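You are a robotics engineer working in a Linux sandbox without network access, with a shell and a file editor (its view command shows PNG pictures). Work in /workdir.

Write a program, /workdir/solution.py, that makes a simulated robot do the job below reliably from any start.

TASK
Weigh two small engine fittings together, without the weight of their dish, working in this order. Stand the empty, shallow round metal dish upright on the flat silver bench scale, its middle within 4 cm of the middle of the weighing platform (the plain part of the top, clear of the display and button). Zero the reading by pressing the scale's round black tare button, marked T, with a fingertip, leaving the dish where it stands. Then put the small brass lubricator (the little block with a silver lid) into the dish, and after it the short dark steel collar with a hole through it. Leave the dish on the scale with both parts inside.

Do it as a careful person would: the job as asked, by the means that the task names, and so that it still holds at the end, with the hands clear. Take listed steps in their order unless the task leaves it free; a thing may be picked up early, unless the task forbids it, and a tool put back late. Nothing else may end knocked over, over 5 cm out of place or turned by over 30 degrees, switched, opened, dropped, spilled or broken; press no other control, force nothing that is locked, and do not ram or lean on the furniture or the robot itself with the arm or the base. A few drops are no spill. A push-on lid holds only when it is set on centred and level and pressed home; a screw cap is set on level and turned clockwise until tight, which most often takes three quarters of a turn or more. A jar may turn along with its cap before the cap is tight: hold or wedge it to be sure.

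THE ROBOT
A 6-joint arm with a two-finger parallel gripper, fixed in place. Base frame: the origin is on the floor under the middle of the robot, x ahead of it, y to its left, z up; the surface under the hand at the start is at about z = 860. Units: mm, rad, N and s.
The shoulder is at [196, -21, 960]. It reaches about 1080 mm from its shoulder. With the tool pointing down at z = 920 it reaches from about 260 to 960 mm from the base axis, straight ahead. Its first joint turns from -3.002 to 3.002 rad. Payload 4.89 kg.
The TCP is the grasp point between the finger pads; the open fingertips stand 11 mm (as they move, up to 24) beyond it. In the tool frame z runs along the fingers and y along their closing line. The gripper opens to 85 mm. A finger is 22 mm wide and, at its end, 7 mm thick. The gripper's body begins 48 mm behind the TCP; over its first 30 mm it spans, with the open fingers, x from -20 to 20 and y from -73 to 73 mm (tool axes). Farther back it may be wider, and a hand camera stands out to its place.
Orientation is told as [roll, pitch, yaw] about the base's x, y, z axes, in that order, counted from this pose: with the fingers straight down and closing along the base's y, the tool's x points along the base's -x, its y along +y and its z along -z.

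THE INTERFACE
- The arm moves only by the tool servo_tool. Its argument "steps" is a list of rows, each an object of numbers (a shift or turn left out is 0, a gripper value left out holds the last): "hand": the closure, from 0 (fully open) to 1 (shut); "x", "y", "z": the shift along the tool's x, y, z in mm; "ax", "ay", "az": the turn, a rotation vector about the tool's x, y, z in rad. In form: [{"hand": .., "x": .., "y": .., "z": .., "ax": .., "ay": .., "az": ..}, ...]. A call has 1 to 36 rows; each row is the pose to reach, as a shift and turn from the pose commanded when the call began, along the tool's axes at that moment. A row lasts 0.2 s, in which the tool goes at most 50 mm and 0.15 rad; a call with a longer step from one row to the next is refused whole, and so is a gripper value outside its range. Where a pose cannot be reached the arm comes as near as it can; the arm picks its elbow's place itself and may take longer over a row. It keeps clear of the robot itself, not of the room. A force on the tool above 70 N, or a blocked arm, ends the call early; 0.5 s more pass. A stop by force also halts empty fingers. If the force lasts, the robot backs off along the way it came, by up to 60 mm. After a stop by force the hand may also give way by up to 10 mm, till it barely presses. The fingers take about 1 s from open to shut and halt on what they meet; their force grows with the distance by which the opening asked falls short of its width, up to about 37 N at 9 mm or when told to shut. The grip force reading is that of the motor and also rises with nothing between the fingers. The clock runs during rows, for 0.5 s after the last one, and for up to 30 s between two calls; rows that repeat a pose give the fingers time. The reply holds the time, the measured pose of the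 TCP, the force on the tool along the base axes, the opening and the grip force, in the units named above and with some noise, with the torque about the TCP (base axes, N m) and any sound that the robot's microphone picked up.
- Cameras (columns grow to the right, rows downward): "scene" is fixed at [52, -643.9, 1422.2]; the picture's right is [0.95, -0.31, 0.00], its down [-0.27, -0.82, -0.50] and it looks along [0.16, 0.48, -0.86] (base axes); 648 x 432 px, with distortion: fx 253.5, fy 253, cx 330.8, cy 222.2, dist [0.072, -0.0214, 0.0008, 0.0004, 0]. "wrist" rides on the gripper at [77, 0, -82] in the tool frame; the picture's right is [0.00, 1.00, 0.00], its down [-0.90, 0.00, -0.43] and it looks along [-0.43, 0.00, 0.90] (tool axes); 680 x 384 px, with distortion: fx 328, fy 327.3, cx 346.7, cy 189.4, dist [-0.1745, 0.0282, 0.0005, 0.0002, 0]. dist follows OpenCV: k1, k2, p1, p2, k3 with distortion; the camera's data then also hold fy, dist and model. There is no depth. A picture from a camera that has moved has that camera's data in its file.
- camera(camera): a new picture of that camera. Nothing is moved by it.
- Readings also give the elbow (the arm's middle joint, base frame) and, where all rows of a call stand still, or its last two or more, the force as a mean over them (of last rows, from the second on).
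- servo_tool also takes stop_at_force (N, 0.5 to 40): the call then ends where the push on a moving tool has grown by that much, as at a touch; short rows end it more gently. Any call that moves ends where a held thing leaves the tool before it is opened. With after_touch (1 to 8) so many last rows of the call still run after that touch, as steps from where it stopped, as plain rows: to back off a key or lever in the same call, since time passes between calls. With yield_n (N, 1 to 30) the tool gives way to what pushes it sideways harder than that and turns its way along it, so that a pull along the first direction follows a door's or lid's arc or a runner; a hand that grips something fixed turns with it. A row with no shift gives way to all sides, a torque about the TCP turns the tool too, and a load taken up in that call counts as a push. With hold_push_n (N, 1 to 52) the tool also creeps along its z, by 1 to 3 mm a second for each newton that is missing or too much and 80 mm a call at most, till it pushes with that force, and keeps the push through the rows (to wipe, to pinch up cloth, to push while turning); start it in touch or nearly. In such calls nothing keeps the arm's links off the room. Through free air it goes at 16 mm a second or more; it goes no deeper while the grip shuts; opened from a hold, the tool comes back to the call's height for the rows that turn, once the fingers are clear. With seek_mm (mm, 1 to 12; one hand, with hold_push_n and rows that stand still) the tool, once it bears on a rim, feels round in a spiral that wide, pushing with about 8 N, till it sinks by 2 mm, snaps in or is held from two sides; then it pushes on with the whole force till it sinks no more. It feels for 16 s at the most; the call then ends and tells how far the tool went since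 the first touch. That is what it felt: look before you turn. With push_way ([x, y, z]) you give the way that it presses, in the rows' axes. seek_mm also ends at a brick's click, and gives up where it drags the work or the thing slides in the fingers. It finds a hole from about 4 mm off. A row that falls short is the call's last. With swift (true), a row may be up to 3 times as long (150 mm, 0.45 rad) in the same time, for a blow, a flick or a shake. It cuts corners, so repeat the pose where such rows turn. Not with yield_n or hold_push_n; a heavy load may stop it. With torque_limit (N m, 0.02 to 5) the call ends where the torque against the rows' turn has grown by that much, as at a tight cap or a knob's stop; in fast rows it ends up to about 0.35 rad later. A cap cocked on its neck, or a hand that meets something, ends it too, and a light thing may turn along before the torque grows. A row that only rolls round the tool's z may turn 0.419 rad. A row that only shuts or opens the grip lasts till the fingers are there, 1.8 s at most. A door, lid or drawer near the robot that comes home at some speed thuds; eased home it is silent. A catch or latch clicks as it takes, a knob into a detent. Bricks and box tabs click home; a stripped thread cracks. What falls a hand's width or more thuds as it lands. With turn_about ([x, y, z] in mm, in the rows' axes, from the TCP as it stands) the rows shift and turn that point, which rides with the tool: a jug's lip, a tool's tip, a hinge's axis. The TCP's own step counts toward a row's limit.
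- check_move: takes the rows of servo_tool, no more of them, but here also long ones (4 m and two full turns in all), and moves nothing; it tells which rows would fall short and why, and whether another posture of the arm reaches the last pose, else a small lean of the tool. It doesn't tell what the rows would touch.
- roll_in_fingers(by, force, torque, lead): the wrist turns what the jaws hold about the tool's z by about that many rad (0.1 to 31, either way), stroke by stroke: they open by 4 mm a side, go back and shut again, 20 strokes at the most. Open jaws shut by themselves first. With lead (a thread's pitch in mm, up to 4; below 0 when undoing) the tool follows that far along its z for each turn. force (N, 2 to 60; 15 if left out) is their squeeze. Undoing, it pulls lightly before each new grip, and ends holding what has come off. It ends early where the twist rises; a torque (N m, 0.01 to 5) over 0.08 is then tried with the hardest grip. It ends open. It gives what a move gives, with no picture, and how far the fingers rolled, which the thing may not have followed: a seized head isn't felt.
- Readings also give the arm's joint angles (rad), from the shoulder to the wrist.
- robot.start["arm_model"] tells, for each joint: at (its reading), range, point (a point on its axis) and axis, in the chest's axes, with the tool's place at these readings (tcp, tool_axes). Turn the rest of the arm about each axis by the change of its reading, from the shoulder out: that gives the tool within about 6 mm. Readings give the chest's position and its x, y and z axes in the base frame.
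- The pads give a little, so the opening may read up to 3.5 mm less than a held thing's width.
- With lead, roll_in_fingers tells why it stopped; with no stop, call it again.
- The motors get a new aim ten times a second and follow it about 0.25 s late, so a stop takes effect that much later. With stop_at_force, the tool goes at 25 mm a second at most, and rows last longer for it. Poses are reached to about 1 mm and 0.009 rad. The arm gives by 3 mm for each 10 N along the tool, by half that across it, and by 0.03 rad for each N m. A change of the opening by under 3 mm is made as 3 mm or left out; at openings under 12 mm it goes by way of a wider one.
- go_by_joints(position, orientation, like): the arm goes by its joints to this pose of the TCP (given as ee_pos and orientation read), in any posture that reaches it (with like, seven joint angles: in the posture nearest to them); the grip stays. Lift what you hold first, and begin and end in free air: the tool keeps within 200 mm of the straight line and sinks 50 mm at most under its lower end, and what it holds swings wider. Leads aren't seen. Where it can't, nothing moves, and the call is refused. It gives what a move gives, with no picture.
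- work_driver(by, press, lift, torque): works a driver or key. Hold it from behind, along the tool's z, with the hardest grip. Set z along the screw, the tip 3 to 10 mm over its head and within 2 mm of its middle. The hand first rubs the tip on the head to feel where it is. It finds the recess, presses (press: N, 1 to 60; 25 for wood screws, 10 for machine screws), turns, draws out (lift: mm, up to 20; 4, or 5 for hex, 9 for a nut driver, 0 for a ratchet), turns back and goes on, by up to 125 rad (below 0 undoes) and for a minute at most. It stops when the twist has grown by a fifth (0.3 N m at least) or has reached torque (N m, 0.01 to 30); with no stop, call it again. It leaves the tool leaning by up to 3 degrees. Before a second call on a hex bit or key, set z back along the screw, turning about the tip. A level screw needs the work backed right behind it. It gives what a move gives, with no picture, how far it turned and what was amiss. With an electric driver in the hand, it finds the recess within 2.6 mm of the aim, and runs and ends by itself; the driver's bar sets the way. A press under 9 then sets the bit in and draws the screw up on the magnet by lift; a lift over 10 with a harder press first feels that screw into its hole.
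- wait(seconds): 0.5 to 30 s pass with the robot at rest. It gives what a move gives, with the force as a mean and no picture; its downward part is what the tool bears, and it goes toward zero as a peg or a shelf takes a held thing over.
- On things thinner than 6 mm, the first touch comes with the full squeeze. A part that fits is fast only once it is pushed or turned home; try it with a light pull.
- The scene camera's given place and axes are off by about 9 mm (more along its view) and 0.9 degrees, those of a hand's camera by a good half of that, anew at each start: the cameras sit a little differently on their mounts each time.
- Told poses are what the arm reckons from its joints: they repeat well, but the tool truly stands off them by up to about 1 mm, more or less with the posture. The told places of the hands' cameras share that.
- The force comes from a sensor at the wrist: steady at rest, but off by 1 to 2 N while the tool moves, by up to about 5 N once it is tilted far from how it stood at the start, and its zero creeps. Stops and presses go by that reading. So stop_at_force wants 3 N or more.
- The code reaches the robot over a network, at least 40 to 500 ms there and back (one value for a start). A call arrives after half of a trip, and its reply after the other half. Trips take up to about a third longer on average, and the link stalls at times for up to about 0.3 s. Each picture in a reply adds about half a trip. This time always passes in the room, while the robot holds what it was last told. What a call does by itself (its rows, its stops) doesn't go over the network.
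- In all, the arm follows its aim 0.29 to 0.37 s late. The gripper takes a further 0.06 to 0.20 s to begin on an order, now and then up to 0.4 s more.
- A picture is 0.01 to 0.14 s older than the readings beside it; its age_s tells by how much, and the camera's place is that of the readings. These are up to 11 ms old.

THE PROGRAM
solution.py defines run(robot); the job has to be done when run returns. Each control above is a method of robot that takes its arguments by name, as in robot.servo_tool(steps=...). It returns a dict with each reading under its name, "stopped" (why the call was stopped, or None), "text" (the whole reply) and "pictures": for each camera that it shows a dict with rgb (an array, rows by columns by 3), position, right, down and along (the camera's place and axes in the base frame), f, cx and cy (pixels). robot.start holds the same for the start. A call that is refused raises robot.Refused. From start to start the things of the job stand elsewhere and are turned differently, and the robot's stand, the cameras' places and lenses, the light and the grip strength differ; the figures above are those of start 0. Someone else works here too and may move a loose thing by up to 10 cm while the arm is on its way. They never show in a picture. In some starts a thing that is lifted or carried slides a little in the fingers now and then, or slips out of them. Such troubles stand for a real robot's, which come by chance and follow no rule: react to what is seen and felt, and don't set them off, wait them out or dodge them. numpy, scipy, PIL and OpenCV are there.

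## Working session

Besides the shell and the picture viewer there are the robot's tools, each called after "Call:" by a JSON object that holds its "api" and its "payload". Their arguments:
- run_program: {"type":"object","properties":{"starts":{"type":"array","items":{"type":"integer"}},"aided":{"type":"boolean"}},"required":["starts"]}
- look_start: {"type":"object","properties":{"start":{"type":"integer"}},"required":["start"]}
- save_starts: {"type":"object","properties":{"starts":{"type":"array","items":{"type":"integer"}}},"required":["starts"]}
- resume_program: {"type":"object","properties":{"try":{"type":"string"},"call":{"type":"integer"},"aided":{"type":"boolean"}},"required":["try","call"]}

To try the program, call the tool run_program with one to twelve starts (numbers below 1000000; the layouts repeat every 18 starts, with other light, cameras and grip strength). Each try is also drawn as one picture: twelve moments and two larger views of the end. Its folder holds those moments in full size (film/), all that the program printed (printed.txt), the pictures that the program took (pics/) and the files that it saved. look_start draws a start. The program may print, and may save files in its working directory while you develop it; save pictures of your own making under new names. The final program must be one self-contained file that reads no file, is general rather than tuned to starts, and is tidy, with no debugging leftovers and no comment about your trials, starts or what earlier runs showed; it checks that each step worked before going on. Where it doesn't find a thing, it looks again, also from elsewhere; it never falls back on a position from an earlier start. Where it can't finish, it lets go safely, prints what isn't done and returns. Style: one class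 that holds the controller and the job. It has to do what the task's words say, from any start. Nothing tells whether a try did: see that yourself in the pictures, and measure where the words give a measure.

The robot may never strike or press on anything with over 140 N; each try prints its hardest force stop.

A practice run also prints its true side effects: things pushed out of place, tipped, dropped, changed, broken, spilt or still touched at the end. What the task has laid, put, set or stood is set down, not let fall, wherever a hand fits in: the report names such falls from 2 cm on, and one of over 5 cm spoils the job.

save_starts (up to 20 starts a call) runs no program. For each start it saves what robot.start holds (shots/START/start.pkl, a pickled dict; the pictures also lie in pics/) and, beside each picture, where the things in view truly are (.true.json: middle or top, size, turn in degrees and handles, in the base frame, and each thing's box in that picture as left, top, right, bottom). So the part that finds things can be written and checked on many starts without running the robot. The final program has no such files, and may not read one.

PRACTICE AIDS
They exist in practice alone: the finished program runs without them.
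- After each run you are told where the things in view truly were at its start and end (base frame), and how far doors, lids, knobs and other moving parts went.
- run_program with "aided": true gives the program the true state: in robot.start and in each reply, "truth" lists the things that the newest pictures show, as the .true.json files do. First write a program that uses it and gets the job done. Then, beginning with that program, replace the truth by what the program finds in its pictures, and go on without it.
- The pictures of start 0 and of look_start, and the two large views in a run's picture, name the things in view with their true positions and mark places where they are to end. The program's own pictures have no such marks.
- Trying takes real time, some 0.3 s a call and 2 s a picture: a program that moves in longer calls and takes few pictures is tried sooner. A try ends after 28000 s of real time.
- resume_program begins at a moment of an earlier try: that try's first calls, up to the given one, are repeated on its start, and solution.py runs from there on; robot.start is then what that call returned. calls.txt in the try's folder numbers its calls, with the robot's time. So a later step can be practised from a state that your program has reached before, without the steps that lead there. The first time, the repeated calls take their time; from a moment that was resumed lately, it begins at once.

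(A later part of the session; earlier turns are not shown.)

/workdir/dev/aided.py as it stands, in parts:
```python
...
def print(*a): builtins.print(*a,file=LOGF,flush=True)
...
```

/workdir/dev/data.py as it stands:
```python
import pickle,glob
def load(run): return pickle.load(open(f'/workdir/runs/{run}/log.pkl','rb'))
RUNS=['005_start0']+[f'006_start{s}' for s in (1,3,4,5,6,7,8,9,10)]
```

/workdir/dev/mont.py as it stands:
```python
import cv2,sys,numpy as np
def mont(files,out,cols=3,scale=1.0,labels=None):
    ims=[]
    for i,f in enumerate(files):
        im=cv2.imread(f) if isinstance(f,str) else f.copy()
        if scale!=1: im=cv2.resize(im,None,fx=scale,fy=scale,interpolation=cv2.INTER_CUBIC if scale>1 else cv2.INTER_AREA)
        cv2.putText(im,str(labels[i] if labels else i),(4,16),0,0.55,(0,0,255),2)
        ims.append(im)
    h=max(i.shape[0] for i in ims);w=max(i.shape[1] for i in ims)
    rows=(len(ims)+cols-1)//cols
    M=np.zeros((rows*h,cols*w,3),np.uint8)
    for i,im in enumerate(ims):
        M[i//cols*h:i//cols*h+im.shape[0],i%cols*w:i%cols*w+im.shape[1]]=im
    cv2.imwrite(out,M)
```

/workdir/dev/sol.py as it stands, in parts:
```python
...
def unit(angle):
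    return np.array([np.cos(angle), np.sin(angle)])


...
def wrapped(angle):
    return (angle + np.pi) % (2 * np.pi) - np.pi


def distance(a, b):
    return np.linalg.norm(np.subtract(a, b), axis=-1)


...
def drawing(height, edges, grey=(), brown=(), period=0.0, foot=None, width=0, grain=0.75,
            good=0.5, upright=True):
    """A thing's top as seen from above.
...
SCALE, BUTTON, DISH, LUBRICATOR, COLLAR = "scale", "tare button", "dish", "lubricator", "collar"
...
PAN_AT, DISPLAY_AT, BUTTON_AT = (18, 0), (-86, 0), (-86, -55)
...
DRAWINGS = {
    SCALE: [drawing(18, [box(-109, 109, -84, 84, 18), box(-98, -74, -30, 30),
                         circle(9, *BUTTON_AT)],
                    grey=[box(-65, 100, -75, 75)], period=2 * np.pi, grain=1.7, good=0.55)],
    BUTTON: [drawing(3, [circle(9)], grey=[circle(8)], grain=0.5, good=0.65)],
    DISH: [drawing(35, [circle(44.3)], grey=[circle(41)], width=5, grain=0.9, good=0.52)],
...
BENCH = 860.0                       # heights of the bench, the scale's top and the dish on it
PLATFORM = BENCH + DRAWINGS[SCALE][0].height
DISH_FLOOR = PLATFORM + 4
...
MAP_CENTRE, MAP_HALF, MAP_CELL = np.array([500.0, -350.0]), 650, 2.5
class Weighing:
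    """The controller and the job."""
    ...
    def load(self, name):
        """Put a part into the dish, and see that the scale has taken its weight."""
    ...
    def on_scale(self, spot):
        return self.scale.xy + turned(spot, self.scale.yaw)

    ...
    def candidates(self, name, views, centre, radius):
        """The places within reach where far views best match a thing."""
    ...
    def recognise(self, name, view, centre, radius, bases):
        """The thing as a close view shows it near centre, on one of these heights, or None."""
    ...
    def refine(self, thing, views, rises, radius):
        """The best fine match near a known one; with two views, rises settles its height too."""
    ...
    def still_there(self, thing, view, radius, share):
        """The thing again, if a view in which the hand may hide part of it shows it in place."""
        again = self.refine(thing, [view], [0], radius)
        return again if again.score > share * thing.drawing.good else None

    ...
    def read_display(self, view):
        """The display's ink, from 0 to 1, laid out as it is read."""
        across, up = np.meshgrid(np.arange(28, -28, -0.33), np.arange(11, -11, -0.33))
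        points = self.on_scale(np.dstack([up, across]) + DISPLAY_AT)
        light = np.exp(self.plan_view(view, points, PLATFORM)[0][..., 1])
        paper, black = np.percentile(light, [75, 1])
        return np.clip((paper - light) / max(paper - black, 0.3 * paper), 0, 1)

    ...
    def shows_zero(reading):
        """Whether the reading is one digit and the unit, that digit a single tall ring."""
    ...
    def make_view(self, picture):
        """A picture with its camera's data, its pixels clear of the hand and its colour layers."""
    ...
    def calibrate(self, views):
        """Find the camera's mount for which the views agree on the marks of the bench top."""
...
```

```bash
cd /workdir; cp solution.py dev/sol.py; cd dev; cat > t4.py <<'E'
# offline check of the real program's perception on the aided logs
from data import *
import sol, numpy as np, cv2, time, sys
from sol import *
from mont import mont
np.set_printoptions(suppress=True,precision=1,linewidth=170)
NM={DISH:'weighing dish',COLLAR:'dark spacer collar',LUBRICATOR:'brass lubricator',SCALE:'bench scale',BUTTON:'bench scale tare button'}
def true(l,k):
    t=l['truth'][NM[k]]; tc=np.array(t['centre'][:2]); ty=np.radians(t.get('yaw',0)+90)
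    if k==LUBRICATOR: tc=tc-4*unit(ty)
    return Record(name=k,xy=tc,yaw=ty,drawing=DRAWINGS[k][0],base=t['foot_top_z'][0] if 'foot_top_z' in t else 878)
R={}; disp=[]; masks=[]
def rec(key,m,t,*x):
    R.setdefault(key,[]).append((m.score,distance(m.xy,t.xy),abs(np.degrees(wrapped(m.yaw-t.yaw))) if t.drawing.period else 0,m.base-t.base) if m else (0,99,0,0))
for r in RUNS:
    L=load(r); w=Weighing(Record(start=L[0]['state']))
    def view(l): w.state=l['state']; return w.make_view(l['pic'])
    V=[view(l) for l in L[:7]]; t0=time.time(); ok=w.calibrate(V); o=[]
    for k in (SCALE,DISH,LUBRICATOR,COLLAR):
        c=w.candidates(k,V,MAP_CENTRE,MAP_HALF); o.append('%s %.1f/%d'%(k,distance(c[0],true(L[6],k).xy),len(c)))
    t1=time.time()-t0; rd=[]
    for i,l in enumerate(L[7:],7):
        tag=l['tag']; a=tag.split(' ',1); k=([n for n in NM if len(a)>1 and NM[n]==a[1]] or [None])[0]; v=view(l)
        if a[0]=='scale':
            w.scale=w.recognise(SCALE,v,true(l,SCALE).xy+5,110,[BENCH]); rec((SCALE,'view'),w.scale,true(l,SCALE)); rd.append(w.read_display(v))
            if tag!='scale empty':
                w.dish=w.recognise(DISH,v,w.on_scale(PAN_AT),70,[PLATFORM]); rec((DISH,'on scale'),w.dish,true(l,DISH))
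            if k: rec((k,'in dish'),w.recognise(k,v,w.dish.xy,32,[DISH_FLOOR]),true(l,k))
        if a[0]=='look': th=w.recognise(k,v,true(l,k).xy+20,110,[BENCH,PLATFORM+2]); rec((k,'look'),th,true(l,k))
        if a[0]=='hover' and distance(th.xy,true(l,k).xy)<20:
            rec((k,'hover'),w.still_there(th,v,22,0),true(l,k)); rec((k,'two'),w.refine(th,[th.view,v],np.arange(-20,21,2),14),true(l,k))
        if a[0] in('down','lifted') and (a[0]=='down' or l['state']['grip_width']>1): rec((k,a[0]),w.still_there(true(l,k),v,6,0),true(l,k))
        if a[0]=='carry' and L[i-1]['tag']==tag:
            q=SCALE if k==DISH else DISH; rec((q,'under '+k),w.still_there(true(l,q),v,10,0),true(l,q))
            if r==RUNS[2]: masks.append((v.rgb*(0.5+v.clear[...,None]/510)).astype(np.uint8)[:,:,::-1])
        if tag=='button': rec((BUTTON,''),w.recognise(BUTTON,v,true(l,BUTTON).xy,12,[PLATFORM]),true(l,BUTTON))
    lik=lambda a,b:cv2.matchTemplate(np.pad(b,6),a,cv2.TM_CCOEFF_NORMED).max()
    print(r[4:],ok,w.mount[:3],*o,'%.0fs'%t1,[int(w.shows_zero(x)) for x in rd],'same %.2f diff %.2f %.2f'%(lik(rd[0],rd[2]),lik(rd[2],rd[3]),lik(rd[3],rd[4])))
    disp+=[cv2.cvtColor((255-255*x).astype(np.uint8),8) for x in rd]
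for k,a in sorted(R.items()):
    a=np.array(a); print(k,len(a),'score %.2f..%.2f err max %.1f ang %.0f dz %.0f..%.0f'%(a[:,0].min(),a[:,0].max(),a[:,1].max(),a[:,2].max(),a[:,3].min(),a[:,3].max()))
mont(disp,'d.png',cols=10,labels=['']*len(disp)); mont(masks,'m.png',cols=3,scale=0.83)
a=cv2.imread('d.png');b=cv2.imread('m.png'); W=min(a.shape[1],b.shape[1]); cv2.imwrite('a.png',np.vstack([a[:,:W],b[:,:W]]))
E
time python3 t4.py
```

```text
Traceback (most recent call last):
  File "/workdir/dev/t4.py", line 38, in <module>
    print(r[4:],ok,w.mount[:3],*o,'%.0fs'%t1,[int(w.shows_zero(x)) for x in rd],'same %.2f diff %.2f %.2f'%(lik(rd[0],rd[2]),lik(rd[2],rd[3]),lik(rd[3],rd[4])))
                                                                                                            ~~~^^^^^^^^^^^^^
  File "/workdir/dev/t4.py", line 37, in <lambda>
    lik=lambda a,b:cv2.matchTemplate(np.pad(b,6),a,cv2.TM_CCOEFF_NORMED).max()
                   ~~~~~~~~~~~~~~~~~^^^^^^^^^^^^^^^^^^^^^^^^^^^^^^^^^^^^
cv2.error: OpenCV(4.12.0) /io/opencv/modules/imgproc/src/templmatch.cpp:1168: error: (-215:Assertion failed) (depth == CV_8U || depth == CV_32F) && type == _templ.type() && _img.dims() <= 2 in function 'matchTemplate'


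real	0m54.826s
user	0m54.433s
sys	0m0.830s
```

```bash
cd /workdir; cat solution.py
```

```text
"""Weigh the brass lubricator and the steel collar together in a tared dish.

Everything is found with the wrist camera. Its pictures are redrawn as plan views at the height
of a thing's top, where that top has its true size and shape, and matched with a drawing of it.
Lengths are in mm, angles in rad and places in the base frame. The hand's own frame has x along
its heading (the way its camera looks) and y along the closing line of the fingers.
"""
from types import SimpleNamespace as Record

import cv2
import numpy as np
from scipy.ndimage import distance_transform_edt, gaussian_filter1d, map_coordinates
from scipy.optimize import least_squares
from scipy.sparse import coo_matrix
from scipy.sparse.csgraph import dijkstra
from scipy.spatial.transform import Rotation


def unit(angle):
    return np.array([np.cos(angle), np.sin(angle)])


def bearing(xy):
    return np.arctan2(xy[1], xy[0])


def wrapped(angle):
    return (angle + np.pi) % (2 * np.pi) - np.pi


def distance(a, b):
    return np.linalg.norm(np.subtract(a, b), axis=-1)


def turned(points, angle):
    return np.asarray(points, float) @ np.array([unit(angle), unit(angle + np.pi / 2)])


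def circle(radius, x=0, y=0):
    return radius * unit(np.linspace(0, 2 * np.pi, 48, endpoint=False)).T + (x, y)


def box(x0, x1, y0, y1, rounding=0):
    arc = rounding * unit(np.linspace(0, np.pi / 2, 7 if rounding else 1)).T
    x0, x1, y0, y1 = x0 + rounding, x1 - rounding, y0 + rounding, y1 - rounding
    corners = [(x1, y1), (x0, y1), (x0, y0), (x1, y0)]
    return np.concatenate([turned(arc, k * np.pi / 2) + c for k, c in enumerate(corners)])


def drawing(height, edges, grey=(), brown=(), period=0.0, foot=None, width=0, grain=0.75,
            good=0.5, upright=True):
    """A thing's top as seen from above.

    edges are its lines, grey and brown its areas of bare steel and of brass, period is the turn
    after which it looks the same (0 if round), foot the room it takes, width what the jaws hold,
    grain the pixel size for matching and good the score from which a match counts.
    """
    radius = max(distance(line, 0).max() for line in edges)
    return Record(height=height, edges=edges, grey=grey, brown=brown, period=period,
                  foot=edges[0] if foot is None else foot, width=width, grain=grain, good=good,
                  upright=upright, radius=radius)


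SCALE, BUTTON, DISH, LUBRICATOR, COLLAR = "scale", "tare button", "dish", "lubricator", "collar"

# In the scale's frame x runs from its display to its back; in the lubricator's, towards its pipe.
PAN_AT, DISPLAY_AT, BUTTON_AT = (18, 0), (-86, 0), (-86, -55)
LID = [box(-14, -5, -12, 8.8), box(-2, 6, -12, 8)]
DRAWINGS = {
    SCALE: [drawing(18, [box(-109, 109, -84, 84, 18), box(-98, -74, -30, 30),
                         circle(9, *BUTTON_AT)],
                    grey=[box(-65, 100, -75, 75)], period=2 * np.pi, grain=1.7, good=0.55)],
    BUTTON: [drawing(3, [circle(9)], grey=[circle(8)], grain=0.5, good=0.65)],
    DISH: [drawing(35, [circle(44.3)], grey=[circle(41)], width=5, grain=0.9, good=0.52)],
    LUBRICATOR: [
        drawing(27, LID + [box(9, 15.5, -12, 12)], grey=LID, brown=[box(8, 15, -11, 11)],
                period=2 * np.pi, foot=box(-15, 23, -12, 12), width=24, good=0.48),
        drawing(28, [box(-14.5, 14.5, -12.2, 12.2)], brown=[box(-16, 16, -14, 14)],
                period=np.pi, foot=box(-16, 16, -14, 14), width=28, good=0.42, upright=False)],
    COLLAR: [
        drawing(23, [circle(14), circle(7)], grey=[circle(13), circle(8)], width=28, good=0.56),
        drawing(14, [box(-14, 14, -14, 14)], grey=[box(-11, 11, -11, 11)],
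                period=np.pi / 2, width=28, good=0.42, upright=False)],
}

BENCH = 860.0                       # heights of the bench, the scale's top and the dish on it
PLATFORM = BENCH + DRAWINGS[SCALE][0].height
DISH_FLOOR = PLATFORM + 4
DISH_RIM = PLATFORM + DRAWINGS[DISH][0].height
DISH_WALL, DISH_FLARE = 42.5, 0.085  # the wall's radius where it is pinched, and its slope
CENTRED = 22                        # the dish may stand this far from the platform's middle

TRAVEL = BENCH + 160                # height of the TCP for close looks and for empty travel
REACH = (300, 940)                  # distances from the base axis at which things are taken
FULL_OPENING = 85.0
TRIES = 8

# Stations for looking over the bench: distance from the base axis, bearing in degrees, height.
SURVEY = [(480, -58, 1150), (480, -35, 1150), (480, -12, 1150),
          (680, -12, 1110), (680, -32, 1110), (680, -52, 1110)]
WIDE_SURVEY = ([(430, angle, 1190) for angle in range(-72, 29, 25)]
               + [(700, angle, 1130) for angle in range(18, -73, -18)])
MAP_CENTRE, MAP_HALF, MAP_CELL = np.array([500.0, -350.0]), 650, 2.5


class Weighing:
    """The controller and the job."""

    def __init__(self, robot):
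        self.robot = robot
        self.state = robot.start
        self.mount = np.zeros(6)    # how the wrist camera sits off its told pose: shift and turn
        self.bare = None            # map of where the bench top is free
        self.places = {}            # where each thing was last seen or let go
        self.slipped = set()        # things that left the fingers and may have toppled
        self.held = None
        self.scale = self.dish = self.reading = None
        self.contents = {}

    # ------------------------------------------------------------------ the job

    def run(self):
        steps = [("stand the dish on the scale", self.centre_dish),
                 ("zero the reading", self.tare),
                 ("put the lubricator into the dish", lambda: self.load(LUBRICATOR)),
                 ("put the collar into the dish", lambda: self.load(COLLAR))]
        try:
            self.prepare()
            while steps:
                steps[0][1]()
                print("Done:", steps.pop(0)[0])
        except (RuntimeError, self.robot.Refused) as trouble:
            self.let_go_safely()
            print(f"Not done: {'; '.join(name for name, _ in steps)} ({trouble})")

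    def prepare(self):
        """Look over the bench, calibrate the camera on it and note where the things are."""
        views = [self.make_view(self.state["pictures"]["wrist"])] + self.survey(SURVEY)
        if not self.calibrate(views):
            views += self.survey(WIDE_SURVEY)
            if not self.calibrate(views):
                raise RuntimeError("the bench top can't be made out")
        self.update_map(views)
        for name in (SCALE, DISH, LUBRICATOR, COLLAR):
            for xy in self.candidates(name, views, MAP_CENTRE, MAP_HALF)[:1]:
                self.places[name] = xy
        self.inspect()

    def inspect(self):
        """Look at the scale: its place, its reading, the dish on it and the parts in that."""
        self.scale = self.find(SCALE)
        view = self.scale.view
        self.reading = self.read_display(view)
        self.dish = self.recognise(DISH, view, self.on_scale(PAN_AT), 70, [PLATFORM])
        if self.dish:
            self.places[DISH] = self.dish.xy
            for name, part in self.contents.items():
                seen = self.recognise(name, view, self.dish.xy, 32, [DISH_FLOOR])
                self.contents[name] = seen or part
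                self.places[name] = self.contents[name].xy

    def centre_dish(self):
        """See to it that the dish stands in the middle of the platform."""
        for _ in range(TRIES):
            if self.dish and distance(self.dish.xy, self.on_scale(PAN_AT)) < CENTRED:
                return
            if self.pick(self.find(DISH)) and self.stand_on_scale():
                self.inspect()
        raise RuntimeError("the dish isn't on the middle of the platform")

    def tare(self):
        for force in (10, 14, 22, 32):
            pressed = self.press_button(force)
            self.inspect()
            self.centre_dish()
            if pressed and self.shows_zero(self.reading):
                return
        raise RuntimeError("the display doesn't show zero")

    def load(self, name):
        """Put a part into the dish, and see that the scale has taken its weight."""
        before = self.reading
        for _ in range(TRIES):
            part = self.find(name)
            if not self.lies_well(part):
                part = self.put_into_dish() if self.pick(part) else None
            if part:
                self.contents[name] = part
                self.inspect()
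                self.centre_dish()
                if self.differs(before, self.reading):
                    return
                del self.contents[name]
        raise RuntimeError(f"the {name} isn't in the dish")

    def on_scale(self, spot):
        return self.scale.xy + turned(spot, self.scale.yaw)

    def lies_well(self, part):
        """Whether a part is in the dish already, with room left for what is to follow."""
        if distance(part.xy, self.dish.xy) > 32:
            return False
        return part.name == COLLAR or self.spot_beside(part).gap > 0

    # ------------------------------------------------------------------ handling

    def pick(self, thing):
        """Take a thing that has just been found, and lift it. False if that didn't work."""
        grasp = min(self.grasps(thing), key=lambda g: g.cost)
        hover = thing.base + 90
        self.move([*grasp.xy, hover], grasp.yaw, grasp.lean, opening=grasp.opening)
        view = self.snap()
        if not self.still_there(thing, view, 22, 0.8):
            return False
        thing = self.refine(thing, [thing.view, view], np.arange(-20, 21, 2), 14)
        grasp = min(self.grasps(thing), key=lambda g: abs(g.yaw - grasp.yaw)
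                    + distance(g.xy, grasp.xy) / 100)
        depth = 15 if thing.name == DISH else 6 if thing.drawing.upright else 4
        height = thing.base + depth + self.tip_reach(thing.drawing.width)
        self.move([*grasp.xy, thing.base + 72], grasp.yaw, grasp.lean)
        self.move([*grasp.xy, height], grasp.yaw, grasp.lean, step=4, touch=5)
        if self.tcp[2] > height + 6:
            return False
        if thing.drawing.upright and not self.still_there(thing, self.snap(), 6, 0.55):
            return False

        self.grip(0)
        width = self.state["grip_width"]
        if width < 1.5 or abs(width - thing.drawing.width) > (4 if thing.drawing.upright else 12):
            self.grip(grasp.opening)
            return False
        offset = turned(thing.xy - self.tcp[:2], -self.yaw)
        if thing.name != DISH:
            offset[1] = 0
        self.held = Record(thing=thing, offset=offset, turn=thing.yaw - self.yaw, width=width,
                           drop=self.tcp[2] - thing.base, lean=grasp.lean, yaw=self.yaw)
        lift = max(self.carry_height(thing.xy), thing.base + 20) + self.held.drop
        self.move([*self.tcp[:2], lift], lean=grasp.lean, step=15)
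        return self.still_held()

    def grasps(self, thing):
        """The ways to take a thing; the cheapest has room for the fingers and the camera."""
        ahead, shape = bearing(thing.xy), thing.drawing
        if thing.name == DISH:
            opening = 30
            ways = [(thing.xy + DISH_WALL * unit(yaw + side * np.pi / 2), yaw, -side * DISH_FLARE)
                    for yaw in ahead + np.arange(-6, 7) * np.pi / 12 for side in (1, -1)]
        else:
            opening = shape.width + (14 if shape.upright else 22)
            pitch = min(shape.period, np.pi) or np.pi / 12
            ways = [(thing.xy, ahead + wrapped(yaw - ahead), 0.0)
                    for yaw in thing.yaw + np.arange(0, 2 * np.pi, pitch)]
        room = self.room_around(thing)
        finger = box(-11, 11, opening / 2, opening / 2 + 14)
        options = []
        for xy, yaw, lean in ways:
            twist = abs(yaw - ahead)
            fingers = self.on_map(room, xy + turned(np.vstack([finger, -finger]), yaw)).min()
            camera = self.on_map(room, xy + turned([(-80, 0)], yaw)).min()
            cost = (2 * twist - min(fingers, 14) + 0.1 * max(50 - camera, 0) * (1 - np.cos(twist))
                    + 100 * (twist > 2.4) + max(distance(xy, 0) - REACH[1] + 40, 0))
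            options.append(Record(xy=xy, yaw=yaw, lean=lean, opening=opening, cost=cost))
        return options

    def still_held(self):
        """Whether the held thing is still in the fingers; if not, note where it was lost."""
        if self.state["grip_width"] > max(1.5, self.held.width - 10):
            return True
        name = self.held.thing.name
        print(f"The {name} slipped out of the fingers")
        self.places[name] = self.tcp[:2] + turned(self.held.offset, self.yaw)
        self.slipped.add(name)
        self.held = None
        return False

    def carry_height(self, xy):
        """Height for the underside of a carried thing: low, but over the rim near the dish."""
        low = BENCH + 40
        if self.held.thing.name == DISH:
            return low
        return np.interp(distance(xy, self.dish.xy), [95, 140], [DISH_RIM + 14, low])

    def carry(self, goal, yaw):
        """Bring the held thing over goal, by way of bare bench. False if it was lost."""
        held = self.held
        start = self.tcp[:2] + turned(held.offset, self.yaw)
        route = self.route(start, goal)
        floor = np.linspace(self.tcp[2] - held.drop, BENCH, len(route))
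        poses = [[*(xy - turned(held.offset, a)), max(self.carry_height(xy), z) + held.drop,
                  a, held.lean]
                 for xy, z, a in zip(route, floor, np.linspace(self.yaw, yaw, len(route)))]
        self.follow(poses, step=26)
        return self.still_held()

    def set_down(self, xy, floor):
        """Lower the held thing at xy till it touches the floor there, and let it go."""
        held = self.held
        over = [*(xy - turned(held.offset, self.yaw)), self.tcp[2]]
        self.move(over, lean=held.lean, step=10)
        if self.still_held():
            self.move([*over[:2], floor + held.drop - 5], lean=held.lean, step=1.7, touch=4)
        if not (self.held and self.still_held()):
            return False
        if not -3.5 < self.tcp[2] - held.drop - floor < 14:
            self.move(over, lean=held.lean, step=10)
            self.still_held()
            return False
        self.places[held.thing.name] = xy
        self.release()
        return True

    def release(self):
        held, self.held = self.held, None
        self.grip(held.width + (14 if held.thing.name == DISH else 7))
        self.move(self.tcp + (0, 0, 45), lean=held.lean, step=12)

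    def put_back(self):
        """Return the held thing to where it was taken."""
        thing = self.held.thing
        if self.carry(thing.xy, self.held.yaw) and not self.set_down(thing.xy, thing.base):
            if self.held:
                raise RuntimeError(f"there is no place to set the {thing.name} down")

    def stand_on_scale(self):
        """Set the held dish on the platform. False if it was lost on the way."""
< truncated lines 327-537 >
...== SCALE:
                view, bases = self.look_at(guess, BENCH + 180, -32), [BENCH]
            else:
                view, bases = self.look_at(guess, TRAVEL, 10), [BENCH, PLATFORM + 2]
            thing = self.recognise(name, view, guess, 110, bases)
            if thing:
                self.places[name] = thing.xy
                return thing
        raise RuntimeError(f"the {name} can't be found")

    def guesses(self, name):
        """Likely places of a thing: the last known, those around it, then the whole bench."""
        if name in self.places:
            last = self.places[name]
            yield last
            views = [self.look_at(last, BENCH + 270, -20, twist) for twist in (0.5, -0.5)]
            yield from self.candidates(name, views, last, 260)
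        for stations in (SURVEY, WIDE_SURVEY):
            yield from self.candidates(name, self.survey(stations), MAP_CENTRE, MAP_HALF)

    def drawings(self, name):
        return [shape for shape in DRAWINGS[name] if shape.upright or name in self.slipped]

    def candidates(self, name, views, centre, radius):
        """The places within reach where far views best match a thing."""
        bases = [BENCH, PLATFORM + 2] if name in self.slipped else [BENCH]
        found = [match for shape in self.drawings(name) for base in bases
                 for match in self.match(shape, views, centre, radius, base, 1.7 * shape.grain, 6)
                 if match.score > 0.55 * shape.good
                 and REACH[0] < distance(match.xy, 0) < REACH[1]]
        places = []
        for match in sorted(found, key=lambda m: -m.score / m.drawing.good):
            if all(distance(match.xy, other) > 40 for other in places):
                places.append(match.xy)
        return places[:3]

    def recognise(self, name, view, centre, radius, bases):
        """The thing as a close view shows it near centre, on one of these heights, or None."""
        for shape in self.drawings(name):
            best = max((self.match(shape, [view], centre, radius, base, shape.grain)[0]
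                        for base in bases), key=lambda match: match.score)
            best.name, best.view = name, view
            best = self.refine(best, [view], [0], 3)
            if best.score > shape.good:
                return best
        return None

    def refine(self, thing, views, rises, radius):
        """The best fine match near a known one; with two views, rises settles its height too."""
        shape = thing.drawing
        swing = np.linspace(-3, 3, 9) * shape.grain / shape.radius if shape.period else 0
        best = max((self.match(shape, views, thing.xy, radius, thing.base + rise,
                               0.66 * shape.grain, yaws=np.atleast_1d(thing.yaw + swing))[0]
                    for rise in rises), key=lambda match: match.score)
        best.name, best.view, best.base = thing.name, views[-1], max(best.base, BENCH)
        return best

    def still_there(self, thing, view, radius, share):
        """The thing again, if a view in which the hand may hide part of it shows it in place."""
        again = self.refine(thing, [view], [0], radius)
        return again if again.score > share * thing.drawing.good else None

    def match(self, shape, views, centre, radius, base, cell, count=1, yaws=None):
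        """The best matches of a drawing within radius of centre, for a thing standing on base."""
        if yaws is None:
            yaws = np.arange(0, shape.period or 1e-6, 3.5 * cell / shape.radius)
        fields, weight = self.evidence(views, centre, base + shape.height,
                                       radius + shape.radius + 3 * cell, cell)
        seen = (weight > 0).astype(np.float32)

        def total(layer, kernel):
            return cv2.filter2D(np.ascontiguousarray(layer), -1, kernel,
                                borderType=cv2.BORDER_CONSTANT)

        best, best_yaw = np.zeros_like(seen), np.full_like(seen, yaws[0])
        for yaw in yaws:
            cosine, sine, lines, *areas = self.kernels(shape, yaw, cell)
            score = total(fields[..., 0], cosine) + total(fields[..., 1], sine)
            score /= np.maximum(total(seen, lines), 0.6)
            for layer, area in zip((2, 3), areas):
                if area.any():
                    score *= total(fields[..., layer], area) / np.maximum(total(seen, area), 0.6)
            best_yaw[score > best] = yaw
            best = np.maximum(best, score)
        offsets = self.grid(len(best) // 2 * cell, cell)
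        best[distance(offsets, 0) > radius] = -1
        matches = []
        for _ in range(count):
            peak = np.unravel_index(best.argmax(), best.shape)
            matches.append(Record(drawing=shape, score=float(best[peak]), base=base,
                                  xy=centre + offsets[peak], yaw=float(best_yaw[peak])))
            best[distance(offsets, offsets[peak]) < 30] = -1
        return matches

    @staticmethod
    def kernels(shape, yaw, cell):
        """A drawing as filters: its lines' doubled directions, its lines and its two areas."""
        half = int(shape.radius / cell) + 3
        kernels = np.zeros((5, 2 * half + 1, 2 * half + 1), np.float32)
        for line in shape.edges:
            corners = turned(line, yaw) / cell + half
            for start, run in zip(corners, np.roll(corners, -1, axis=0) - corners):
                length = distance(run, 0)
                count = int(2 * length) + 1
                points = start + np.outer((np.arange(count) + 0.5) / count, run)
                x, y = np.round(points).astype(int).T
                for kernel, value in zip(kernels, [*-unit(2 * bearing(run)), 1]):
                    np.add.at(kernel, (y, x), value * length / count)
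        kernels[:3] /= kernels[2].sum()
        for kernel, area in zip(kernels[3:], (shape.grey, shape.brown)):
            if area:
                cv2.fillPoly(kernel, [np.round(turned(outline, yaw) / cell + half).astype(np.int32)
                                      for outline in area], 1.0)
                kernel /= kernel.sum()
        return kernels

    def evidence(self, views, centre, height, half, cell):
        """Edge directions, greyness and brownness in a level plane, as a mean over the views."""
        points = centre + self.grid(half, cell)
        fields, weights = 0, 0
        for view in views:
            layers, weight = self.plan_view(view, points, height)
            dx, dy = (cv2.Sobel(layers[..., :3], -1, k, 1 - k, scale=1 / (8 * cell))
                      for k in (1, 0))
            xx, yy, xy = (cv2.GaussianBlur((a * b).mean(-1), (0, 0), max(0.6 / cell, 0.6))
                          for a, b in ((dx, dx), (dy, dy), (dx, dy)))
            strength = xx + yy + 0.033 ** 2
            fields += weight[..., None] * np.dstack([(xx - yy) / strength, 2 * xy / strength,
                                                     layers[..., 3:]])
            weights += weight
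        return fields / (weights[..., None] + 1e-6), weights

    # ------------------------------------------------------------------ the display

    def read_display(self, view):
        """The display's ink, from 0 to 1, laid out as it is read."""
        across, up = np.meshgrid(np.arange(28, -28, -0.33), np.arange(11, -11, -0.33))
        points = self.on_scale(np.dstack([up, across]) + DISPLAY_AT)
        light = np.exp(self.plan_view(view, points, PLATFORM)[0][..., 1])
        paper, black = np.percentile(light, [75, 1])
        return np.clip((paper - light) / max(paper - black, 0.3 * paper), 0, 1)

    @staticmethod
    def shows_zero(reading):
        """Whether the reading is one digit and the unit, that digit a single tall ring."""
        outlines, family = cv2.findContours((reading > 0.5).astype(np.uint8), cv2.RETR_CCOMP,
                                            cv2.CHAIN_APPROX_SIMPLE)
        boxes = [cv2.boundingRect(outline) for outline in outlines]
        signs = sorted((i for i, rect in enumerate(boxes)
                        if family[0, i, 3] < 0 and rect[2] * rect[3] > 100), key=boxes.__getitem__)
        if len(signs) != 2:
            return False
        _, _, width, height = boxes[signs[0]]
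        holes = [rect for i, rect in enumerate(boxes) if family[0, i, 3] == signs[0]]
        return width < height and any(hole[3] > 0.5 * height for hole in holes)

    @staticmethod
    def differs(before, after):
        likeness = cv2.matchTemplate(np.pad(after, 6), before, cv2.TM_CCOEFF_NORMED)
        return likeness.max() < 0.9

    # ------------------------------------------------------------------ the camera

    def snap(self):
        return self.make_view(self.robot.camera(camera="wrist")["pictures"]["wrist"])

    def make_view(self, picture):
        """A picture with its camera's data, its pixels clear of the hand and its colour layers."""
        axes = np.array([picture["right"], picture["down"], picture["along"]]).T
        view = Record(rgb=np.ascontiguousarray(picture["rgb"]),
                      position=np.array(picture["position"], float),
                      axes=Rotation.from_matrix(axes).as_matrix(),
                      lens=np.array([[picture["f"], 0, picture["cx"]],
                                     [0, picture["fy"], picture["cy"]], [0, 0, 1]]),
                      dist=np.array(picture["dist"], float))
        view.clear = self.clear_of_hand(view)

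        # The dark grey hand is the reference for the white balance.
        light = np.log(cv2.GaussianBlur(view.rgb.astype(np.float32), (0, 0), 0.6) + 8)
        hand = light[(view.clear == 0) & (view.rgb.max(axis=2) < 100)]
        if len(hand):
            light -= np.median(hand - hand.mean(axis=1, keepdims=True), axis=0)
        red, green, blue = np.moveaxis(light, -1, 0)
        warmth = red - blue
        plain = np.clip(1.5 - abs(green - 0.55 * red - 0.45 * blue) / 0.08, 0, 1)
        grey = plain * np.interp(warmth, [-0.25, -0.15, 0.2, 0.32], [0, 1, 1, 0])
        brown = plain * np.interp(warmth, [0.18, 0.3], [0, 1])
        view.layers = np.dstack([light, grey, brown]).astype(np.float32)
        return view

    def clear_of_hand(self, view):
        """A mask of the pixels that the fingers and their links leave free."""
        inner, tip = self.state["grip_width"] / 2, self.tip_reach(self.state["grip_width"])
        finger = [(inner, tip), (inner + 7, tip), (inner + 12, tip - 11), (inner + 12, tip - 38),
                  (inner, tip - 38)]
        links = [(inner, tip - 37), (inner + 29, tip - 41), (max(inner + 40, 66), -58),
                 (max(inner - 30, 0), -60)]
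        axes = self.tool_axes(self.state["orientation"])
        clear = np.full(view.rgb.shape[:2], 255, np.uint8)
        for side in (1, -1):
            for part, half in ((finger, 11), (links, 14)):
                corners = np.array([(x, side * y, z) for y, z in part for x in (half, -half)])
                pixels = np.round(self.project(view, self.tcp + corners @ axes.T))
                cv2.fillConvexPoly(clear, cv2.convexHull(pixels.astype(np.int32)), 0)
        return cv2.erode(clear, np.ones((3, 3)), iterations=5 if self.mount.any() else 22)

    @staticmethod
    def camera_pose(view, mount):
        return (view.position + view.axes @ mount[:3],
                view.axes @ Rotation.from_rotvec(mount[3:]).as_matrix())

    def project(self, view, points):
        position, axes = self.camera_pose(view, self.mount)
        x, y, depth = np.moveaxis((points - position) @ axes, -1, 0)
        x, y = (np.clip(value / np.maximum(depth, 1), -3, 3) for value in (x, y))
        k1, k2, p1, p2, k3 = view.dist
        r2 = np.minimum(x * x + y * y, 4)
        radial = 1 + r2 * (k1 + r2 * (k2 + r2 * k3))
        bent = np.stack([x * radial + 2 * p1 * x * y + p2 * (r2 + 2 * x * x),
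                         y * radial + 2 * p2 * x * y + p1 * (r2 + 2 * y * y)], -1)
        return bent * np.diag(view.lens)[:2] + view.lens[:2, 2]

    @staticmethod
    def grid(half, cell):
        ticks = np.arange(-round(half / cell), round(half / cell) + 1) * cell
        return np.dstack(np.meshgrid(ticks, ticks))

    def plan_view(self, view, points, height):
        """A view's layers at these points of a level plane, and how finely it sees each."""
        points = np.dstack([points, np.full(points.shape[:2], height)])
        pixels = self.project(view, points).astype(np.float32)
        rays = points - self.camera_pose(view, self.mount)[0]
        weight = 1e5 * abs(rays[..., 2]) / distance(rays, 0) ** 3
        weight *= cv2.remap(view.clear, pixels, None, cv2.INTER_NEAREST) > 0
        layers = cv2.remap(view.layers, pixels, None, cv2.INTER_LINEAR,
                           borderMode=cv2.BORDER_REPLICATE)
        return layers, weight.astype(np.float32)

    def calibrate(self, views):
        """Find the camera's mount for which the views agree on the marks of the bench top."""
        def on_bench(view, rays, mount):
            position, axes = self.camera_pose(view, mount)
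            rays = rays @ axes.T
            return position[:2] + rays[:, :2] * (BENCH - position[2]) / rays[:, 2:]

        sift, marks, pairs = cv2.SIFT_create(900, contrastThreshold=0.01), [], []
        for view in views:
            wood = view.clear * (view.layers[..., 4] > 0.5)
            points, looks = sift.detectAndCompute(cv2.cvtColor(view.rgb, cv2.COLOR_RGB2GRAY), wood)
            if len(points) < 10:
                continue
            pixels = np.array([[point.pt] for point in points])
            rays = cv2.undistortPointsIter(pixels, view.lens, view.dist, None, None, (3, 30, 1e-7))
            rays = np.c_[rays[:, 0], np.ones(len(rays))]
            for other, other_rays, other_looks in marks:
                alike = [a for a, b in cv2.BFMatcher().knnMatch(looks, other_looks, k=2)
                         if a.distance < 0.75 * b.distance]
                here = rays[[match.queryIdx for match in alike]]
                there = other_rays[[match.trainIdx for match in alike]]
                near = distance(on_bench(view, here, self.mount),
                                on_bench(other, there, self.mount)) < 30
                pairs.append((view, here[near], other, there[near]))
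            marks.append((view, rays, looks))

        spread = np.array([3, 3, 6, 0.007, 0.007, 0.007])

        def misfit(mount):
            return np.concatenate([mount / spread] + [
                (on_bench(a, here, mount) - on_bench(b, there, mount)).ravel()
                for a, here, b, there in pairs])

        mount = least_squares(misfit, self.mount, loss="soft_l1", f_scale=4, x_scale=spread).x
        fit = least_squares(misfit, mount, loss="cauchy", f_scale=0.7, x_scale=spread)
        if np.sum(abs(fit.fun) < 1) < 200 or np.any(abs(fit.x) > 6 * spread):
            return False
        self.mount = fit.x
        return True


def run(robot):
    Weighing(robot).run()
```

```bash
cd /workdir/dev; cat t4.py; cat data.py; cat mont.py; ls ../runs
```

```text
# offline check of the real program's perception on the aided logs
from data import *
import sol, numpy as np, cv2, time, sys
from sol import *
from mont import mont
np.set_printoptions(suppress=True,precision=1,linewidth=170)
NM={DISH:'weighing dish',COLLAR:'dark spacer collar',LUBRICATOR:'brass lubricator',SCALE:'bench scale',BUTTON:'bench scale tare button'}
def true(l,k):
    t=l['truth'][NM[k]]; tc=np.array(t['centre'][:2]); ty=np.radians(t.get('yaw',0)+90)
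    if k==LUBRICATOR: tc=tc-4*unit(ty)
    return Record(name=k,xy=tc,yaw=ty,drawing=DRAWINGS[k][0],base=t['foot_top_z'][0] if 'foot_top_z' in t else 878)
R={}; disp=[]; masks=[]
def rec(key,m,t,*x):
    R.setdefault(key,[]).append((m.score,distance(m.xy,t.xy),abs(np.degrees(wrapped(m.yaw-t.yaw))) if t.drawing.period else 0,m.base-t.base) if m else (0,99,0,0))
for r in RUNS:
    L=load(r); w=Weighing(Record(start=L[0]['state']))
    def view(l): w.state=l['state']; return w.make_view(l['pic'])
    V=[view(l) for l in L[:7]]; t0=time.time(); ok=w.calibrate(V); o=[]
    for k in (SCALE,DISH,LUBRICATOR,COLLAR):
        c=w.candidates(k,V,MAP_CENTRE,MAP_HALF); o.append('%s %.1f/%d'%(k,distance(c[0],true(L[6],k).xy),len(c)))
    t1=time.time()-t0; rd=[]
    for i,l in enumerate(L[7:],7):
        tag=l['tag']; a=tag.split(' ',1); k=([n for n in NM if len(a)>1 and NM[n]==a[1]] or [None])[0]; v=view(l)
        if a[0]=='scale':
            w.scale=w.recognise(SCALE,v,true(l,SCALE).xy+5,110,[BENCH]); rec((SCALE,'view'),w.scale,true(l,SCALE)); rd.append(w.read_display(v))
            if tag!='scale empty':
                w.dish=w.recognise(DISH,v,w.on_scale(PAN_AT),70,[PLATFORM]); rec((DISH,'on scale'),w.dish,true(l,DISH))
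            if k: rec((k,'in dish'),w.recognise(k,v,w.dish.xy,32,[DISH_FLOOR]),true(l,k))
        if a[0]=='look': th=w.recognise(k,v,true(l,k).xy+20,110,[BENCH,PLATFORM+2]); rec((k,'look'),th,true(l,k))
        if a[0]=='hover' and distance(th.xy,true(l,k).xy)<20:
            rec((k,'hover'),w.still_there(th,v,22,0),true(l,k)); rec((k,'two'),w.refine(th,[th.view,v],np.arange(-20,21,2),14),true(l,k))
        if a[0] in('down','lifted') and (a[0]=='down' or l['state']['grip_width']>1): rec((k,a[0]),w.still_there(true(l,k),v,6,0),true(l,k))
        if a[0]=='carry' and L[i-1]['tag']==tag:
            q=SCALE if k==DISH else DISH; rec((q,'under '+k),w.still_there(true(l,q),v,10,0),true(l,q))
            if r==RUNS[2]: masks.append((v.rgb*(0.5+v.clear[...,None]/510)).astype(np.uint8)[:,:,::-1])
        if tag=='button': rec((BUTTON,''),w.recognise(BUTTON,v,true(l,BUTTON).xy,12,[PLATFORM]),true(l,BUTTON))
    lik=lambda a,b:cv2.matchTemplate(np.pad(b,6),a,cv2.TM_CCOEFF_NORMED).max()
    print(r[4:],ok,w.mount[:3],*o,'%.0fs'%t1,[int(w.shows_zero(x)) for x in rd],'same %.2f diff %.2f %.2f'%(lik(rd[0],rd[2]),lik(rd[2],rd[3]),lik(rd[3],rd[4])))
    disp+=[cv2.cvtColor((255-255*x).astype(np.uint8),8) for x in rd]
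for k,a in sorted(R.items()):
    a=np.array(a); print(k,len(a),'score %.2f..%.2f err max %.1f ang %.0f dz %.0f..%.0f'%(a[:,0].min(),a[:,0].max(),a[:,1].max(),a[:,2].max(),a[:,3].min(),a[:,3].max()))
mont(disp,'d.png',cols=10,labels=['']*len(disp)); mont(masks,'m.png',cols=3,scale=0.83)
a=cv2.imread('d.png');b=cv2.imread('m.png'); W=min(a.shape[1],b.shape[1]); cv2.imwrite('a.png',np.vstack([a[:,:W],b[:,:W]]))
import pickle,glob
def load(run): return pickle.load(open(f'/workdir/runs/{run}/log.pkl','rb'))
RUNS=['005_start0']+[f'006_start{s}' for s in (1,3,4,5,6,7,8,9,10)]
import cv2,sys,numpy as np
def mont(files,out,cols=3,scale=1.0,labels=None):
    ims=[]
    for i,f in enumerate(files):
        im=cv2.imread(f) if isinstance(f,str) else f.copy()
        if scale!=1: im=cv2.resize(im,None,fx=scale,fy=scale,interpolation=cv2.INTER_CUBIC if scale>1 else cv2.INTER_AREA)
        cv2.putText(im,str(labels[i] if labels else i),(4,16),0,0.55,(0,0,255),2)
        ims.append(im)
    h=max(i.shape[0] for i in ims);w=max(i.shape[1] for i in ims)
    rows=(len(ims)+cols-1)//cols
    M=np.zeros((rows*h,cols*w,3),np.uint8)
    for i,im in enumerate(ims):
        M[i//cols*h:i//cols*h+im.shape[0],i%cols*w:i%cols*w+im.shape[1]]=im
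    cv2.imwrite(out,M)
002_start1
003_start2
004_start2
005_start0
006_start1
006_start10
006_start3
006_start4
006_start5
006_start6
006_start7
006_start8
006_start9
007_start11
007_start14
```

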